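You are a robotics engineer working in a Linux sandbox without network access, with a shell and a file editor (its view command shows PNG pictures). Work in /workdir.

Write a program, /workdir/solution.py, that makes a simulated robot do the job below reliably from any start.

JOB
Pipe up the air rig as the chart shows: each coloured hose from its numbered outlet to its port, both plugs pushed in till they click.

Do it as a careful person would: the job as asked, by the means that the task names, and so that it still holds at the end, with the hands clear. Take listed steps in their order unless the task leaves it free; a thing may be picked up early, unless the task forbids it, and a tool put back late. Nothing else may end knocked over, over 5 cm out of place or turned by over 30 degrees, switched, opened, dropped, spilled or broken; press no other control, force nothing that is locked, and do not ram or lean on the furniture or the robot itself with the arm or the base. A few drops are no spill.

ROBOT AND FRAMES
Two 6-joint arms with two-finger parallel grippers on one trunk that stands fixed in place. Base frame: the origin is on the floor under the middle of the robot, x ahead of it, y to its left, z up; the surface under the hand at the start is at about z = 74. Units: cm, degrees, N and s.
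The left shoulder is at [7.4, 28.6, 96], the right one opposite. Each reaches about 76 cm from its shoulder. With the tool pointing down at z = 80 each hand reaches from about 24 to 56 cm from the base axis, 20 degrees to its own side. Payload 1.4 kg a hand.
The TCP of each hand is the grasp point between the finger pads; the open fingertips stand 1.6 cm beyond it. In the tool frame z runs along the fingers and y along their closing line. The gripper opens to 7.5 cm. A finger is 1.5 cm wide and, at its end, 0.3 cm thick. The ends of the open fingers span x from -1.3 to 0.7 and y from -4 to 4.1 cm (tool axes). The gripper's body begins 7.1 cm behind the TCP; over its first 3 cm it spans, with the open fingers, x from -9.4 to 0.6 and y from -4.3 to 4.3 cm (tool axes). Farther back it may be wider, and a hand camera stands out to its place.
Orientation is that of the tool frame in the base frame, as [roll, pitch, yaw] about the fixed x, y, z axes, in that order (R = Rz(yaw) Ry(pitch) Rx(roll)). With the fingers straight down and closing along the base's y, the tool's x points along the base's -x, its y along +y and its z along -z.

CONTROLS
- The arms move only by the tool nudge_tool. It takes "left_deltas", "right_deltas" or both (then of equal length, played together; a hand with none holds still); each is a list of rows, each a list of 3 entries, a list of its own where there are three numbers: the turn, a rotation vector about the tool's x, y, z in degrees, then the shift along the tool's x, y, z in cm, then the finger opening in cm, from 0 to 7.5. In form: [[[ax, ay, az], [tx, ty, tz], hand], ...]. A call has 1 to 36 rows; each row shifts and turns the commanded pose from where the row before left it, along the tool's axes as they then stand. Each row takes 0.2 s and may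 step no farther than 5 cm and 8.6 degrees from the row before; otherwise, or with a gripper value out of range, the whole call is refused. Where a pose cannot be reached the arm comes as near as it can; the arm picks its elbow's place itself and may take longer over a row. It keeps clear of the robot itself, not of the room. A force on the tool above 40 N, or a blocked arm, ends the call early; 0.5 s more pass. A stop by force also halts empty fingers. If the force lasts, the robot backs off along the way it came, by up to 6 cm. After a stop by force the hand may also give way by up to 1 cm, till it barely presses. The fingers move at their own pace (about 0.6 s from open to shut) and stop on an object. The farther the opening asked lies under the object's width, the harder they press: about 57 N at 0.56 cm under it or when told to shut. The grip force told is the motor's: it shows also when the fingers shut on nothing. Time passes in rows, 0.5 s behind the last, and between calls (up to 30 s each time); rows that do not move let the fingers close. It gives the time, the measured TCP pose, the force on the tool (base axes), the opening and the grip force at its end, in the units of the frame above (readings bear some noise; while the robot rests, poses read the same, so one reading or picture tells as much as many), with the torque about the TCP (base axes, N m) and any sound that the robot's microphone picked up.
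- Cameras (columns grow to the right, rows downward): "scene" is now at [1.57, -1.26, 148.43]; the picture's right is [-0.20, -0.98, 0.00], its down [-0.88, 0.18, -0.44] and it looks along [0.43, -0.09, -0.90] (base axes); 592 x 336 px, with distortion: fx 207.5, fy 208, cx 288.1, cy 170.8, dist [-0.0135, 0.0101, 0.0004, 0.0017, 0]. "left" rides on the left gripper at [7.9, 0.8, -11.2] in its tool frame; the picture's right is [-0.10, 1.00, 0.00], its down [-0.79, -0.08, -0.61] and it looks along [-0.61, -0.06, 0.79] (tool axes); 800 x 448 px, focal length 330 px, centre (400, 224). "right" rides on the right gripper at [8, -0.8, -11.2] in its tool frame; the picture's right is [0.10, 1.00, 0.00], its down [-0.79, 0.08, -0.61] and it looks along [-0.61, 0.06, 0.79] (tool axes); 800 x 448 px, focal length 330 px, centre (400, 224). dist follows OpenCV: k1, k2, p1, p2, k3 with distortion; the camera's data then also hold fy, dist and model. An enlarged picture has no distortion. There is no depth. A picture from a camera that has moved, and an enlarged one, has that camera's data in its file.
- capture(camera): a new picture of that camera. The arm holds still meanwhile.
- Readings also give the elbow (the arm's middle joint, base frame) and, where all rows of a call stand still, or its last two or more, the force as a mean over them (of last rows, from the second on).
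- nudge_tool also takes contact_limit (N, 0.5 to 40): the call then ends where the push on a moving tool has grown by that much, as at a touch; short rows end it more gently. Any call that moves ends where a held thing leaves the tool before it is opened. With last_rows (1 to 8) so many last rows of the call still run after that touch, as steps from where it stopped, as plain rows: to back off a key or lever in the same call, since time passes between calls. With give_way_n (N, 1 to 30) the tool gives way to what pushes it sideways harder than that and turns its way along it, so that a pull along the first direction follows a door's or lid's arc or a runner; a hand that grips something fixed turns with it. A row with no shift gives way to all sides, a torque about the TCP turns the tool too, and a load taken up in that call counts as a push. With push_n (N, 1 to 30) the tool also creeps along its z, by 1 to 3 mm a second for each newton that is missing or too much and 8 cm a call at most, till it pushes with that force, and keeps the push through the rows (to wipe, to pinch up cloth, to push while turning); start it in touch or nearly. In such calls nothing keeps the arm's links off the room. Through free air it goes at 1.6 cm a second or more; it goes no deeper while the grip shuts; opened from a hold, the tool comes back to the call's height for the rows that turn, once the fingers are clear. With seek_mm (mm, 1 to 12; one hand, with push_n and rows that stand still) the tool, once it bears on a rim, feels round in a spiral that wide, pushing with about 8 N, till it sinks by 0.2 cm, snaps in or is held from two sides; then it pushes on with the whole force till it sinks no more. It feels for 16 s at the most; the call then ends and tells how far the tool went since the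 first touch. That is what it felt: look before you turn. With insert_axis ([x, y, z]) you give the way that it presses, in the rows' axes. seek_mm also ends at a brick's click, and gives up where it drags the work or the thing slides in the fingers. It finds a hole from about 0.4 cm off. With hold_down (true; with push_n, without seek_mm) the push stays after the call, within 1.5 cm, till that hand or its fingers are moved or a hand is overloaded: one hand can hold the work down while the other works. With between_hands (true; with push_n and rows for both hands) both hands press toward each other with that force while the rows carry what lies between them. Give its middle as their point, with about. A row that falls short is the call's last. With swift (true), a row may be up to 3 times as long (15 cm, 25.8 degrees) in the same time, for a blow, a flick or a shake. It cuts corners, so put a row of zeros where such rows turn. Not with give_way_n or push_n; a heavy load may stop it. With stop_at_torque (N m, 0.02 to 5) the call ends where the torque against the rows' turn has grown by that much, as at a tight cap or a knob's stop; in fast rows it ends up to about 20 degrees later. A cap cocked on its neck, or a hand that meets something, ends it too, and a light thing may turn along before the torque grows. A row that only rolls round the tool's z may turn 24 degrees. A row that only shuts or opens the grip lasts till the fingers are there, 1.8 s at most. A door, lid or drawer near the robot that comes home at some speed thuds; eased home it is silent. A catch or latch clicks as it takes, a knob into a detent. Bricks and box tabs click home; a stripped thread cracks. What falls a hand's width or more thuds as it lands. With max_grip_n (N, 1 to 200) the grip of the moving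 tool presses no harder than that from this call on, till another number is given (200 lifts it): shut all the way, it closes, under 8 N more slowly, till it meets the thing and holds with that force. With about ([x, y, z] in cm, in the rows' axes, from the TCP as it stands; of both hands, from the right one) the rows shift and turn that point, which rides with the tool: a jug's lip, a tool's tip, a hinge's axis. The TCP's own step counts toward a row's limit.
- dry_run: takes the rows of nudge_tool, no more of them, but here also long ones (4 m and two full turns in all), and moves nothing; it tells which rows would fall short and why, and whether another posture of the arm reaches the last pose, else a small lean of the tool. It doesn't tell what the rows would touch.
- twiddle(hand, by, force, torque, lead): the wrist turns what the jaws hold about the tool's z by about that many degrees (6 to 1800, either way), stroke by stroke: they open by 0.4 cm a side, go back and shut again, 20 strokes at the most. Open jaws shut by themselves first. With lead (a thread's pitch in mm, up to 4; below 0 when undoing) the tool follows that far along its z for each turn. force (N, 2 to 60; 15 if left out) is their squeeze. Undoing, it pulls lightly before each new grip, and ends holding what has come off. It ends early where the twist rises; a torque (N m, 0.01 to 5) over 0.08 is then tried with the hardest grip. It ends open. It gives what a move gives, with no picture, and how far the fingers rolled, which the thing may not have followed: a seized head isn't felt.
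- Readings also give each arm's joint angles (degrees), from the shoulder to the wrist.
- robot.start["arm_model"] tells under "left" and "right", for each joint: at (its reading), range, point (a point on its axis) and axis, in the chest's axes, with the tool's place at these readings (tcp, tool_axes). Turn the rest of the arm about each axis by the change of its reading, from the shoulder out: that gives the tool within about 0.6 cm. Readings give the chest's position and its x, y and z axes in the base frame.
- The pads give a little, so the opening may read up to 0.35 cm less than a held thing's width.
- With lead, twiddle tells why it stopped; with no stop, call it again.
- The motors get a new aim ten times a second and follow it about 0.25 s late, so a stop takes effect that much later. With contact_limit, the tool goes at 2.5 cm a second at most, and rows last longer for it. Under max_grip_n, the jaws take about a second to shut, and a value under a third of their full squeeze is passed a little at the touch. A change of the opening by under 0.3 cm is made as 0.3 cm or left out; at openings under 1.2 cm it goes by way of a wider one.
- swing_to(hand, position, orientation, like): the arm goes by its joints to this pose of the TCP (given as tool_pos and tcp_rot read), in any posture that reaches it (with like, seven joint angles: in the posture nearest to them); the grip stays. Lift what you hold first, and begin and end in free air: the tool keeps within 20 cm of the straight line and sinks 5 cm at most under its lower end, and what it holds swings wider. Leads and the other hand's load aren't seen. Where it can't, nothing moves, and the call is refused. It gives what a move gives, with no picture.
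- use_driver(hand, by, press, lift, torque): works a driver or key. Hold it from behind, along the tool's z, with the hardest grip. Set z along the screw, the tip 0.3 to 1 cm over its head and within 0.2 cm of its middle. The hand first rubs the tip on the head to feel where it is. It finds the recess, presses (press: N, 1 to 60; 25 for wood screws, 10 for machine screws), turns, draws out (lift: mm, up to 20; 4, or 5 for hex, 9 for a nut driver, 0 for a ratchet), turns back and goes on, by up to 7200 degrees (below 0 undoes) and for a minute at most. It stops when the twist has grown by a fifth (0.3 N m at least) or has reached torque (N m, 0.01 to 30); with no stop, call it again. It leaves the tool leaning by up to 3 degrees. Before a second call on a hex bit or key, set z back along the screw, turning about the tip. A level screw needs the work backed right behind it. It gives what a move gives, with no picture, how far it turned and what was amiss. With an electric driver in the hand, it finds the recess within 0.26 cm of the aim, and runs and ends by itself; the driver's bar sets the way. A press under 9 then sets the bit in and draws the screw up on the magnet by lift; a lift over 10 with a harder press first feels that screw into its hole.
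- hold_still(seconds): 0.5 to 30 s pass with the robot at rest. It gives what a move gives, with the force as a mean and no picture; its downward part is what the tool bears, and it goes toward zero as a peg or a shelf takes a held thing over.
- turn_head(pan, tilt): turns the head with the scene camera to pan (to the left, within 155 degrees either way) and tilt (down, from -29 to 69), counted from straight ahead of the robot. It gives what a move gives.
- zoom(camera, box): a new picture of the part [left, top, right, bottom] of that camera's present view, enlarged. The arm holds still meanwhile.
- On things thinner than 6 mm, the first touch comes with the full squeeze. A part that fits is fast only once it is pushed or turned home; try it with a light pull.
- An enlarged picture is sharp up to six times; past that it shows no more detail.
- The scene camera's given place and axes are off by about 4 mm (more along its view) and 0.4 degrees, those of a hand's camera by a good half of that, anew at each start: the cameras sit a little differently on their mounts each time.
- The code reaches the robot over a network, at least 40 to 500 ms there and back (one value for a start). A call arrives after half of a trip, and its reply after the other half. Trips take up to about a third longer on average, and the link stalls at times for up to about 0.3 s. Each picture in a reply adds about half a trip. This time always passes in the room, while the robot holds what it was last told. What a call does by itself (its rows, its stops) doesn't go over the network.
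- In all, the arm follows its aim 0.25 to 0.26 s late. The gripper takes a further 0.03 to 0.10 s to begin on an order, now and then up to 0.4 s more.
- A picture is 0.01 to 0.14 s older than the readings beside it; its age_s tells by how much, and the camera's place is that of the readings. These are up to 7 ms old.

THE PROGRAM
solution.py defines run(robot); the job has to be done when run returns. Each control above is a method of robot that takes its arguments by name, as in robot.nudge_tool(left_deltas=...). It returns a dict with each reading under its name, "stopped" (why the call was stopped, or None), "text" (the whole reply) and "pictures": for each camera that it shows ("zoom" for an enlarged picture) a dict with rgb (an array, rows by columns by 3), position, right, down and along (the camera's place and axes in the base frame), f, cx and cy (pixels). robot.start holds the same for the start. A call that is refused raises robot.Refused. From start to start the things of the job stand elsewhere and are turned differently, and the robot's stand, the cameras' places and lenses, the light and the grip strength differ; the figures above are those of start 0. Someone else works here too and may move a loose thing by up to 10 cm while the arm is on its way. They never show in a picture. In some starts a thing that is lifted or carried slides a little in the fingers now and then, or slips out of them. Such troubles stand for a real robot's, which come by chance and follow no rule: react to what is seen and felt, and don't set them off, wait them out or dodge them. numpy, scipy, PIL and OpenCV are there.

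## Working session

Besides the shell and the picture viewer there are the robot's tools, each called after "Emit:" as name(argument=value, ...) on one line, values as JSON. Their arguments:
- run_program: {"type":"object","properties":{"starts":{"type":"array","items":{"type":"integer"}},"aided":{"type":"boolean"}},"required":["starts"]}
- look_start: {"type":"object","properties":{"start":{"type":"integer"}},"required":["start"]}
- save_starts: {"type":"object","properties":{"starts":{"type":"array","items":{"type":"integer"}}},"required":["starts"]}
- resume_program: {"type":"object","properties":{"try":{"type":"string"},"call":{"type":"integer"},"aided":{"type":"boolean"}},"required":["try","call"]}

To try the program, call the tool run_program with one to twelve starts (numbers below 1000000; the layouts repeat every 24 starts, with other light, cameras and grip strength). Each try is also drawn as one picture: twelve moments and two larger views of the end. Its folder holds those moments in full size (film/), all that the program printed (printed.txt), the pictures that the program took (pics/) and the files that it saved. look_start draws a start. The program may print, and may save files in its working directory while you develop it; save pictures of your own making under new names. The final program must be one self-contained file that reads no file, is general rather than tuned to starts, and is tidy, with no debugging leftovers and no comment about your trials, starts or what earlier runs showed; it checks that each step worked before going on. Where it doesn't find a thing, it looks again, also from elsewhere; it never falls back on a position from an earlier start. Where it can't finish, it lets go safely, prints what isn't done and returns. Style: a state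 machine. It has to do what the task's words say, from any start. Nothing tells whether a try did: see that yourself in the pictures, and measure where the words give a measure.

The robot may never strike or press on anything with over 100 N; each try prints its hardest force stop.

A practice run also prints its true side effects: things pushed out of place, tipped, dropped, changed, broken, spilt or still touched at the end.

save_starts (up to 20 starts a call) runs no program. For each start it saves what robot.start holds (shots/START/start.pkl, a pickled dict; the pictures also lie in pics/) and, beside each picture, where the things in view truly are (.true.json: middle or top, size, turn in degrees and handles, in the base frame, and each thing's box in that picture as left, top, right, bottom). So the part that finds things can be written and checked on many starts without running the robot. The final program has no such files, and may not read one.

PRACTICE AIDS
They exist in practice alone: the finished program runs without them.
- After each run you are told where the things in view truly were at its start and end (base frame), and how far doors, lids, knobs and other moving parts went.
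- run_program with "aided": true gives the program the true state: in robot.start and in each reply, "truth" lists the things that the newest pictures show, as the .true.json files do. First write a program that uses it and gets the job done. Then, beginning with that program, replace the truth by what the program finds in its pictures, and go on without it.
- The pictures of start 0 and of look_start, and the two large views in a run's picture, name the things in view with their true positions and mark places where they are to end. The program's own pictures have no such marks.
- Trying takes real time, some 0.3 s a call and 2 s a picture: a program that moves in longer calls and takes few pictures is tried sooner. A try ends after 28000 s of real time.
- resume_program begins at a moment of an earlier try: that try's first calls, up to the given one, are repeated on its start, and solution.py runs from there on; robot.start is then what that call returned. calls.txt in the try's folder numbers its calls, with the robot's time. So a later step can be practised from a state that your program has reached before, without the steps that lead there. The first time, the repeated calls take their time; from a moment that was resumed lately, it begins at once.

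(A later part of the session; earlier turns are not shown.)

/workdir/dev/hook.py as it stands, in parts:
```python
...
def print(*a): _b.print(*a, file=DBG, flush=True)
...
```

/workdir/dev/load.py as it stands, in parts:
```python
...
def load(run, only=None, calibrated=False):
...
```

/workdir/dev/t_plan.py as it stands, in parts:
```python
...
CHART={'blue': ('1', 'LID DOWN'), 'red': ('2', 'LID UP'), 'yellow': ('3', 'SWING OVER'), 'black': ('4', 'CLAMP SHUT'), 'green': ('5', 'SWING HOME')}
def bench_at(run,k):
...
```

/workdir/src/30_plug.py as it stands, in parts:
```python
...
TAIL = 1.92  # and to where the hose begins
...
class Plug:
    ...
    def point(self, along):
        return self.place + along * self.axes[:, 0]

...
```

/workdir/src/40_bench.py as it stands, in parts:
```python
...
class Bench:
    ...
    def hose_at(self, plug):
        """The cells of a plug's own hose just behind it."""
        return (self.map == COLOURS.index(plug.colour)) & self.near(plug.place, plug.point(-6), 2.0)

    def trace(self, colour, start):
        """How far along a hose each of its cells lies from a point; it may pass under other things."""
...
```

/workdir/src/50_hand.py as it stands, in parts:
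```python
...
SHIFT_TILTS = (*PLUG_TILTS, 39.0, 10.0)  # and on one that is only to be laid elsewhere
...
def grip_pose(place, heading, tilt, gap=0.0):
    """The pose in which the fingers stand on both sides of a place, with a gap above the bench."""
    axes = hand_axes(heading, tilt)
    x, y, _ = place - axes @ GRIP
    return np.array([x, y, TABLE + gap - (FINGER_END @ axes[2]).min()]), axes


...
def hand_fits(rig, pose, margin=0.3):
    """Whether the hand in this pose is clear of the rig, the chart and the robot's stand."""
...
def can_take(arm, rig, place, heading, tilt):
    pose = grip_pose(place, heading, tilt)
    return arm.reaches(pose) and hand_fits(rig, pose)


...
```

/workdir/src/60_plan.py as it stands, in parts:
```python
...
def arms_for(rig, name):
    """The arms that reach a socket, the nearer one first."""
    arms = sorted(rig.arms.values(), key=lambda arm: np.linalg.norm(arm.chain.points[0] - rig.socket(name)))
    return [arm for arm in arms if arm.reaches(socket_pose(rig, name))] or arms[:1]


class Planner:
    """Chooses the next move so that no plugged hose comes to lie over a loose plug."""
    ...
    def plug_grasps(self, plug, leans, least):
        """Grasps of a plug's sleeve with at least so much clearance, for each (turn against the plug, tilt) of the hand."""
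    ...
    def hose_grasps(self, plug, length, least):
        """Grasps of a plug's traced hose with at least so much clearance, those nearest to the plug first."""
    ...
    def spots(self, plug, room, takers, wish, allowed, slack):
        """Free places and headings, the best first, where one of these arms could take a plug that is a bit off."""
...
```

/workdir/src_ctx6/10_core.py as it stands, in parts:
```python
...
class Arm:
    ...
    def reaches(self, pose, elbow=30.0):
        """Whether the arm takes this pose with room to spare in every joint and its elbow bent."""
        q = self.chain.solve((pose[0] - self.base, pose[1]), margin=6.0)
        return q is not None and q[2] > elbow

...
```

View /workdir/v/a.png

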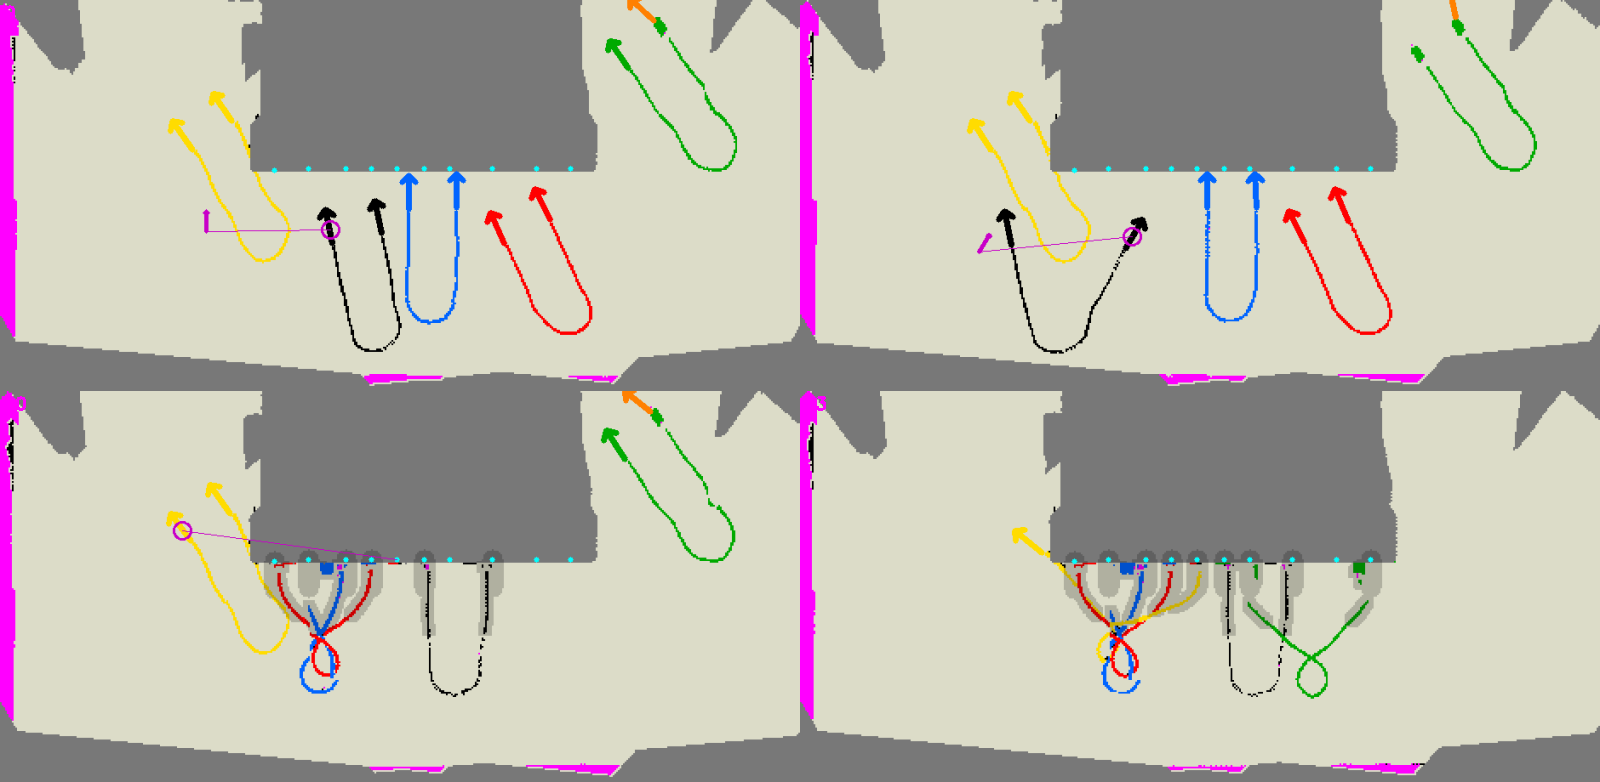

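```bash
cd /workdir/dev && cat > t_none.py <<'E'
from t_plan import *
run,k=sys.argv[1],int(sys.argv[2])
rig,b,filled,views=bench_at(run,k)
P=Planner(rig,b,CHART,filled,[])
for plug in b.plugs:
    print(plug.colour,plug.place,plug.heading,plug.score,P.open)
    name=P.open[plug.colour][0]; arms=arms_for(rig,name); print('takers',[a.side for a in arms])
    for g in P.plug_grasps(plug,itertools.product((0,180,30,-30,150,-150),SHIFT_TILTS),-1):
        pose=grip_pose(*g[:3]); print(' h%.0f t%.0f o%.1f'%(g.heading,g.tilt,g.opening),'fits',hand_fits(rig,pose),[a.reaches(pose) for a in P.arms])
    length=b.trace(plug.colour,plug.point(-TAIL))
    print('hose',[(g.place[:2],round(g.heading),[can_take(a,rig,*g[:3]) for a in P.arms]) for g in P.hose_grasps(plug,length,-0.2)])
    room=b.room(plug,b.hose_at(plug)|(length<20))
    for slack in (2,4):
        print('spots',list(itertools.islice(P.spots(plug,room,arms,plug.place,np.ones(b.map.shape,bool),slack),5)))
E
OMP_NUM_THREADS=1 python t_none.py 031_start47 13; python - <<'E'
import pickle
L=pickle.load(open('/workdir/runs/031_start47/log.pkl','rb'))['log']
print([(i,e['side']) for i,e in enumerate(L) if e['k']==13])
E
```

```text
yellow [49.62 30.32 74.65] 50.87238394630559 0.5674165440885034 {'yellow': ['SWING OVER']}
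takers ['right']
 h51 t30 o2.8 fits False [np.True_, False]
 h51 t35 o2.8 fits False [np.True_, False]
 h51 t39 o2.8 fits False [np.True_, False]
 h51 t10 o2.8 fits False [np.True_, False]
 h231 t30 o3.0 fits False [False, False]
 h231 t35 o3.0 fits False [False, False]
 h231 t39 o3.0 fits False [False, False]
 h231 t10 o3.0 fits False [False, False]
 h81 t30 o3.0 fits False [np.True_, False]
 h81 t35 o3.0 fits False [np.True_, False]
 h81 t39 o3.0 fits False [np.True_, False]
 h81 t10 o3.0 fits False [np.True_, False]
 h21 t30 o2.9 fits False [np.True_, False]
 h21 t35 o2.9 fits False [np.True_, False]
 h21 t39 o2.9 fits False [np.True_, False]
 h21 t10 o2.9 fits False [np.True_, False]
 h201 t30 o3.0 fits False [False, False]
 h201 t35 o3.0 fits False [False, False]
 h201 t39 o3.0 fits False [False, False]
 h201 t10 o3.0 fits False [False, False]
 h-99 t30 o3.0 fits False [np.True_, False]
 h-99 t35 o3.0 fits False [np.True_, False]
 h-99 t39 o3.0 fits False [False, False]
 h-99 t10 o3.0 fits False [np.True_, False]
hose []
spots [(array([29.  , 25.  , 74.25]), 75), (array([28.  , 25.  , 74.25]), 75), (array([27.  , 25.  , 74.25]), 75), (array([27.  , 24.  , 74.25]), 75), (array([28.  , 24.  , 74.25]), 75)]
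spots [(array([27.  , 24.  , 74.25]), 75), (array([26.  , 24.  , 74.25]), 75), (array([26.  , 23.  , 74.25]), 75), (array([35.  , 11.  , 74.25]), 90), (array([27.  , 23.  , 74.25]), 75)]
[(140, 'right'), (141, 'right'), (142, 'right'), (143, 'right'), (144, 'right'), (145, 'left'), (146, 'left'), (147, 'left'), (148, 'left'), (149, 'left')]
```

```bash
cd /workdir/dev && cat > plays.py <<'E'
import pickle,sys,numpy as np
np.set_printoptions(precision=1,suppress=True,linewidth=200)
P=pickle.load(open(f'/workdir/runs/{sys.argv[1]}/log.pkl','rb'))['plays']
a,b=int(sys.argv[2]),int(sys.argv[3])
for p in P:
    if a<=p['n']<=b:
        s=p['side'];r=p['reply']; print(p['n'],p['tag'],s[0],np.array(r[s+'_tool_pos']),np.array(r[s+'_tcp_rot']),'F',np.array(r[s+'_wrist_force']),'w',r[s+'_width'],(p['stop'] or '')[:40], np.array(r[s+'_joint angles']))
E
python plays.py 031_start46 326 339; echo; python plays.py 031_start47 97 108; grep -h -A1 settled ../runs/0{28,29,30,31}_*/dbg.txt | awk '/settled/{s=$0; getline; gsub(/[\[\]]/," ",s); n=split(s,a," "); z=a[n]; k=($0~/Trouble/)?"T":"ok"; b=int(z*10); c[b" "k]++} END{for(i in c) print i,c[i]}' | sort -n
```

```text
326 take_plug r [ 34.2 -11.4  81. ] [-179.3   31.4  128.3] F [-0.8 -1.   2.6] w 3.0  [ 41.7  26.4   0.  113.   43.4 121.2  94.4]
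328 take_plug r [ 34.6 -11.5  77.6] [180.   32.6 126.9] F [-0.9 -0.1  4. ] w 2.39  [ 41.7  31.7   0.  114.6  36.7 122.4  95.7]
329 take_plug r [ 34.5 -11.4  77.4] [179.7  32.4 126.3] F [1.2 0.2 2.7] w 2.39  [ 41.8  32.    0.  114.7  36.4 122.3  96.3]
330 take_plug r [ 34.6 -11.4  77.2] [179.   32.3 126.1] F [1.  2.  5.2] w 2.39  [ 41.8  31.9   0.  115.3  35.2 122.2  96.2]
331 take_plug r [ 34.5 -11.4  77.3] [179.7  32.3 126.6] F [-2.3 -4.1  2.2] w 2.39  [ 41.8  32.    0.  115.   36.  122.2  96. ]
332 take_plug r [ 34.8 -11.4  76.9] [179.1  32.6 126.2] F [-2.1 -0.5 10.4] w 2.36  [ 41.7  32.7   0.  115.   34.8 122.5  96. ]
333 take_plug r [ 34.8 -11.4  76.7] [179.1  32.9 126.3] F [-1.3  0.4 14.3] w 2.36  [ 41.8  33.1   0.  115.1  34.3 122.8  96. ]
334 take_plug r [ 34.8 -11.4  76.6] [178.9  32.8 126.1] F [-1.4  0.7 15.6] w 2.36  [ 41.8  33.2   0.  115.3  33.8 122.8  96. ]
335 take_plug r [ 35.1 -11.2  76.4] [177.8  32.9 125.6] F [ 0.1  1.2 13.7] w 1.18  [ 41.8  33.5   0.  115.3  32.6 122.9  95.9]
336 draw_back r [34.2 -7.9 77.7] [174.   34.3 122.9] F [ 0.4 -6.5  2.8] w 0.72  [ 47.6  33.5   0.  111.8  37.5 124.7 103.7]
337 carry r [40.7  1.6 78.2] [-173.   31. -177.] F [-0.7 -0.9  3.5] w 0.68  [ 48.2  45.4   0.   89.   27.7 116.7  42.9]
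339 let_go r [40.7  1.3 78.2] [-172.1   31.  -176.7] F [-0.4 -0.2  1. ] w 2.58  [ 48.2  45.4   0.   89.   28.3 117.3  42.9]

97 take_plug l [37.4 15.2 76. ] [-178.8   32.1  151. ] F [0.3 1.7 8.6] w 3.05  [ 23.9  23.6   0.  138.7 -14.3  86.   -4.3]
98 take_plug l [37.4 15.2 76. ] [-178.8   32.1  151. ] F [-0.3  2.   8.7] w 3.05  [ 23.9  23.6   0.  138.8 -14.3  86.1  -4.3]
99 take_plug l [37.4 15.1 76. ] [-178.8   32.4  150.9] F [-0.1  2.   8.5] w 1.16  [ 24.   23.6   0.  138.9 -14.7  86.   -4.3]
100 draw_back l [33.8 17.4 76.3] [-178.8   31.6  151.2] F [ 3.5 -3.2 -4.5] w 1.16  [ 22.8  16.8   0.  148.3 -16.4  85.6  -5.1]
101 lay l [35.  38.4 78.3] [180.   30.8 152. ] F [-0.1  0.2  4.1] w 1.16  [-23.1  14.9   0.  140.6   4.   66.5 -46.7]
102 lay l [35.2 38.4 77.1] [-179.8   31.5  152.1] F [-7.  -1.5 14. ] w 1.16  [-23.3  17.6   0.  141.1   0.5  65.8 -46.8]
103 lay l [35.9 38.7 76. ] [179.2  32.8 151.1] F [0.5 0.5 1.1] w 1.16 stopped in row 5 (left hand): the force  [-23.7  20.9   0.  141.2  -4.1  65.  -47.5]
105 lay l [37.1 15.5 78.3] [-178.5   31.2  151.3] F [1.  0.7 3.7] w 1.16  [ 23.5  18.1   0.  137.7  -6.8  85.8  -4.4]
106 lay l [37.4 15.4 76.5] [-178.5   31.5  151.9] F [0.6 1.8 3.9] w 1.16  [ 23.6  22.3   0.  138.3 -11.9  86.2  -3.9]
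107 lay l [37.5 15.4 76.1] [-179.    32.3  151.7] F [1.6 2.1 4. ] w 1.16  [ 23.7  23.3   0.  138.7 -14.1  86.6  -3.9]
108 let_go l [37.6 15.4 76.2] [-178.9   32.3  151.8] F [ 0.4  1.  -0.2] w 2.57  [ 23.6  23.2   0.  138.7 -14.1  86.5  -3.9]
-1 ok 1
0 ok 27
1 ok 83
2 ok 154
3 ok 94
4 T 1
4 ok 38
5 ok 11
6 ok 9
7 ok 11
9 ok 2
10 T 1
11 ok 1grep: ../runs/028_*/dbg.txt: No such file or directory
```

```bash
cd /workdir && cp -r src src_ctx7 && cat dev/ed.py dev/b.sh && sed -n 1,80p src/20_rig.py && sed -n 394,399p runs/031_start46/calls.txt | cut -c1-160
```

```text
def sub(f,a,b):
    f='/workdir/src/'+f if '/' not in f else f
    s=open(f).read(); assert s.count(a)==1,(f,a[:60],s.count(a)); open(f,'w').write(s.replace(a,b))
def between(f,a,z,b):
    f='/workdir/src/'+f if '/' not in f else f
    s=open(f).read(); assert s.count(a)==1,(f,a,s.count(a)); i=s.index(a); j=s.index(z,i+1) if z else len(s); open(f,'w').write(s[:i]+b+s[j:])
cd /workdir && cat src/*.py dev/hook.py > solution.py && python -m py_compile solution.py && rm -rf __pycache__

# ---------------------------------------------------------------- the rig

class Rig:
    """The rig's place, and the calibration of both arms on the blue rings of its sockets."""
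    SOCKETS = {"LID UP": 18.2, "LID DOWN": 13.2, "1": 7.6, "2": 3.8, "3": 0.0, "4": -3.8, "5": -7.6,
               "CLAMP SHUT": -13.8, "SWING OVER": -20.4, "SWING HOME": -25.4}  # leftward from outlet 3
    HEIGHT = TABLE + 3.55
    # how far an arm may be off: its joints, its camera's turn and shift, its base
    PRIOR = np.r_[[0.5, 0.5, 0.5, 2.5, 2.0, 2.5], [0.22] * 3, [0.15, 0.15, 0.45], [0.8, 0.3, 0.2]]
    SLACK = np.array([0.15, 0.08, 0.08, 0.15, 0.15, 0.15])  # and each joint in one picture
    FINGERTIPS = np.array([[0.57, -3.9, 1.27], [0.57, 3.9, 1.27]])  # as measure_fingertips sees them, tool axes

    def __init__(self, arms):
        self.arms = arms
        self.place = None  # x, y and heading at the ring of outlet 3
        self.sightings = []  # (view, socket names, pixels)
        self.fingertips = []  # (view, pixels)

    @property
    def axes(self):
        """Into the face, to the left and up."""
        return frame(self.place[2])

    def point(self, local):
        return np.array([self.place[0], self.place[1], self.HEIGHT]) + np.asarray(local, float) @ self.axes.T

    def local(self, points):
        return (points - self.point([0, 0, 0])) @ self.axes

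    def socket(self, name):
        return self.point([0, self.SOCKETS[name], 0])

    def find(self, view):
        """Adds a view whose rings alone tell which socket is which; says whether they do."""
        pixels = ring_blobs(view)
        names = self.name_rings(view.on_level(pixels, self.HEIGHT)) if len(pixels) >= 6 else {}
        if not names:
            return False
        pixels = pixels[list(names.values())]
        if self.place is None:
            offsets = np.array([self.SOCKETS[name] for name in names])
            x, y, _ = view.on_level(pixels, self.HEIGHT).mean(axis=0)
            self.place = np.array([x, y - offsets.mean(), 0.0])
        self.sightings.append((view, list(names), pixels))
        self.calibrate()
        self.sightings.pop()
        return self.add(view, reach=1.0)

    def name_rings(self, points):
        """Socket names for ring places, by their spacing; nothing unless one naming is clearly best."""
        offsets = np.array(list(self.SOCKETS.values()))
        namings = {}
        for i, j in itertools.permutations(range(len(points)), 2):
            line = points[i] - points[j]
            length = np.linalg.norm(line)
            if length < 8 or abs(heading_of(line) - 90) > 35:
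                continue
            along, beside = (points - points[j]) @ line / length, np.cross(points - points[j], line)[:, 2] / length
            for a, b in itertools.combinations(offsets, 2):
                if 0.75 < length / (a - b) < 1.33:
                    miss = np.hypot(along * (a - b) / length + b - offsets[:, None], beside)
                    pairs = tuple((s, miss[s].argmin()) for s in np.flatnonzero(miss.min(axis=1) < 0.5))
                    namings[pairs] = len(pairs)
        best = max(namings, key=namings.get, default=())
        rival = max((n for pairs, n in namings.items() if len(set(pairs) & set(best)) < 2), default=0)
        if len(best) < 6 or rival >= len(best):
            return {}
        return {list(self.SOCKETS)[s]: i for s, i in best}

    def add(self, view, names=SOCKETS, reach=0.6):
        """Measures the rings near where they are expected, and calibrates anew."""
        view.place_camera()
        seen = {name: self.measure_ring(view, name, reach) for name in names}
        seen = {name: pixel for name, pixel in seen.items() if pixel is not None}
        if len(seen) < 2:
            return False
        self.sightings.append((view, list(seen), np.array(list(seen.values()))))
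        self.calibrate()
        good = [name for name in seen if np.linalg.norm(view.project(self.socket(name)) - seen[name]) < 1.2]
394 656.8 s capture
395 659.0 s nudge_tool
396 659.0 s capture
397 663.6 s nudge_tool
398 664.4 s swing_to
399 668.2 s nudge_tool
```

```bash
cd /workdir && cat src/30_plug.py | sed -n 1,75p; for s in 44 45 42 38 34 24; do echo == $s; grep -E "^#|Trouble|>  *[a-z]" runs/031_start$s/dbg.txt | grep -B1 -A2 -E "Trouble|HOSE" | cut -c1-150; done
```

```text
# ---------------------------------------------------------------- plugs

COLOURS = ("blue", "red", "yellow", "black", "green")
HOSE_RADIUS = 0.25
SLEEVE_RADIUS = 0.65
TIP = 3.03  # from the sleeve's middle to the tip of the nose
TAIL = 1.92  # and to where the hose begins
SEATED = 1.8  # and to the mouth of the socket that it is in


def tint(rgb, colour):
    """How much each pixel has of a hose colour, however bright the light; for black, how dark it is."""
    red, green, blue = np.moveaxis(np.log(rgb + np.float32(0.03)), -1, 0)
    if colour == "red":
        return red - green - 0.5 * np.abs(green - blue)
    if colour == "green":
        return green - np.maximum(red, blue)
    if colour == "blue":
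        return blue - red
    if colour == "yellow":
        return np.minimum(red, green) - blue - 0.1
    return -np.maximum(np.maximum(red, green), blue)


def plug_part(sides, *rings):
    """The corners of a convex part of the plug, from (place along the axis, radius) of its rings."""
    angles = (np.arange(sides) + 0.5) * 2 * np.pi / sides
    return np.vstack([np.c_[np.full(sides, x), r * np.cos(angles), r * np.sin(angles)] for x, r in rings])


PLUG_PARTS = [  # from the hose to the nose: corners, and whether it has the hose's colour
    (plug_part(12, (-TAIL - 1.0, HOSE_RADIUS), (-TAIL - 0.02, HOSE_RADIUS)), True),
    (plug_part(16, (-TAIL - 0.02, 0.34), (-TAIL, 0.34)), True),
    (plug_part(16, (-TAIL, 0.36), (-1.13, 0.47)), False),
    (plug_part(8, (-1.13, 0.704), (1.13, 0.704)), True),
    (plug_part(16, (1.13, 0.61), (1.63, 0.61)), False),
    (plug_part(16, (1.63, 0.3), (TIP - 0.2, 0.3), (TIP, 0.2)), False),
]


class Plug:
    """A plug's colour and pose: the middle of its sleeve, and axes with x toward the nose."""

    def __init__(self, colour, place, axes, score=0.0):
        self.colour, self.place, self.axes, self.score = colour, place, axes, score

    @property
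    def heading(self):
        return heading_of(self.axes[:, 0])

    @property
    def pitch(self):
        return np.degrees(np.arcsin(self.axes[2, 0]))

    @property
    def rise(self):
        """How far above the bench it lies."""
        return max(self.place[2] - TABLE - SLEEVE_RADIUS, 0.0)

    def point(self, along):
        return self.place + along * self.axes[:, 0]

    def varied(self, changes):
        """Places and axes near its own: shifted along, to the left and up, and turned about its left and up axes."""
        turns = Rotation.from_rotvec(np.c_[0 * changes[:, 0], changes[:, 3:]], degrees=True).as_matrix()
        return self.place + changes[:, :3] @ self.axes.T, self.axes @ turns

    def outline(self, view, spacing=0.14):
        """Points on the plug's edges that a view shows (plug axes), the edges' directions, and their kind:
        1 where the hose's colour lies inside the edge, -1 where it lies outside, 0 between greys."""
        camera = (view.position - self.place) @ self.axes
        parts = sorted(PLUG_PARTS, key=lambda part: max(part[0][:, 0].min() - camera[0], camera[0] - part[0][:, 0].max()))
        hulls = []
        for corners, _ in parts:
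== 44
#12 call 546 t 919 n=3 cpu 0.9 left yellow r0.2 p-12 [32.16 31.07] h266 t30 o3.0  -> (array([33., 34.]), 270)
Trouble: a pose is out of reach
  > recover 550
#13 call 571 t 960 n=3 cpu 0.9 left yellow r0.5 p-11 [32.08 31.17] h267 t30 o3.0  -> (array([33., 34.]), 270)
Trouble: a pose is out of reach
  > recover 575
#14 call 596 t 1000 n=3 cpu 0.4 left yellow r0.5 p-11 [32.19 23.78] h93 t15 o2.5 HOSE -> (array([25.9 , 26.76]), 84)
#15 call 631 t 1057 n=3 cpu 0.2 left yellow [25.59 29.24] h295 t10 o3.0  -> (array([25., 32.]), 255)
#16 call 663 t 1112 n=3 cpu 0.1 left yellow [25.97 30.12] h112 t10 o2.5  -> (array([27., 34.]), 75)
== 45
== 42
#10 call 475 t 860 n=4 cpu 0.0 left yellow [37.28 34.95] h-50 t30 o3.0  -> 3
#11 call 517 t 938 n=2 cpu 0.2 right yellow [24.68  7.47] h141 t15 o2.5 HOSE -> (array([ 36.5, -15.5]), 106)
#12 call 550 t 997 n=3 cpu 0.0 right yellow [29.43  1.75] h128 t30 o3.0  -> SWING OVER
#13 call 596 t 1085 n=2 cpu 0.0 right green [ 39.02 -27.09] h21 t30 o3.0  -> SWING HOME
== 38
#10 call 455 t 780 n=3 cpu 0.0 right yellow [27.13 24.2 ] h75 t30 o3.0  -> SWING OVER
#11 call 508 t 869 n=2 cpu 0.8 right green [ 41.28 -24.79] h-27 t15 o2.5 HOSE -> (array([ 30.49, -16.4 ]), -54)
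Trouble: the hand has no room
  > recover 512
#12 call 533 t 906 n=2 cpu 1.0 right green [ 39.24 -24.35] h-9 t15 o2.5 HOSE -> (array([ 29.07, -37.08]), 54)
#13 call 566 t 961 n=2 cpu 0.1 right green [ 43.03 -26.54] h-5 t30 o2.2  -> SWING HOME
#14 call 616 t 1047 n=1 cpu 0.0 right green [ 43.84 -28.43] h-12 t30 o3.0  -> 5
== 34
== 24
```

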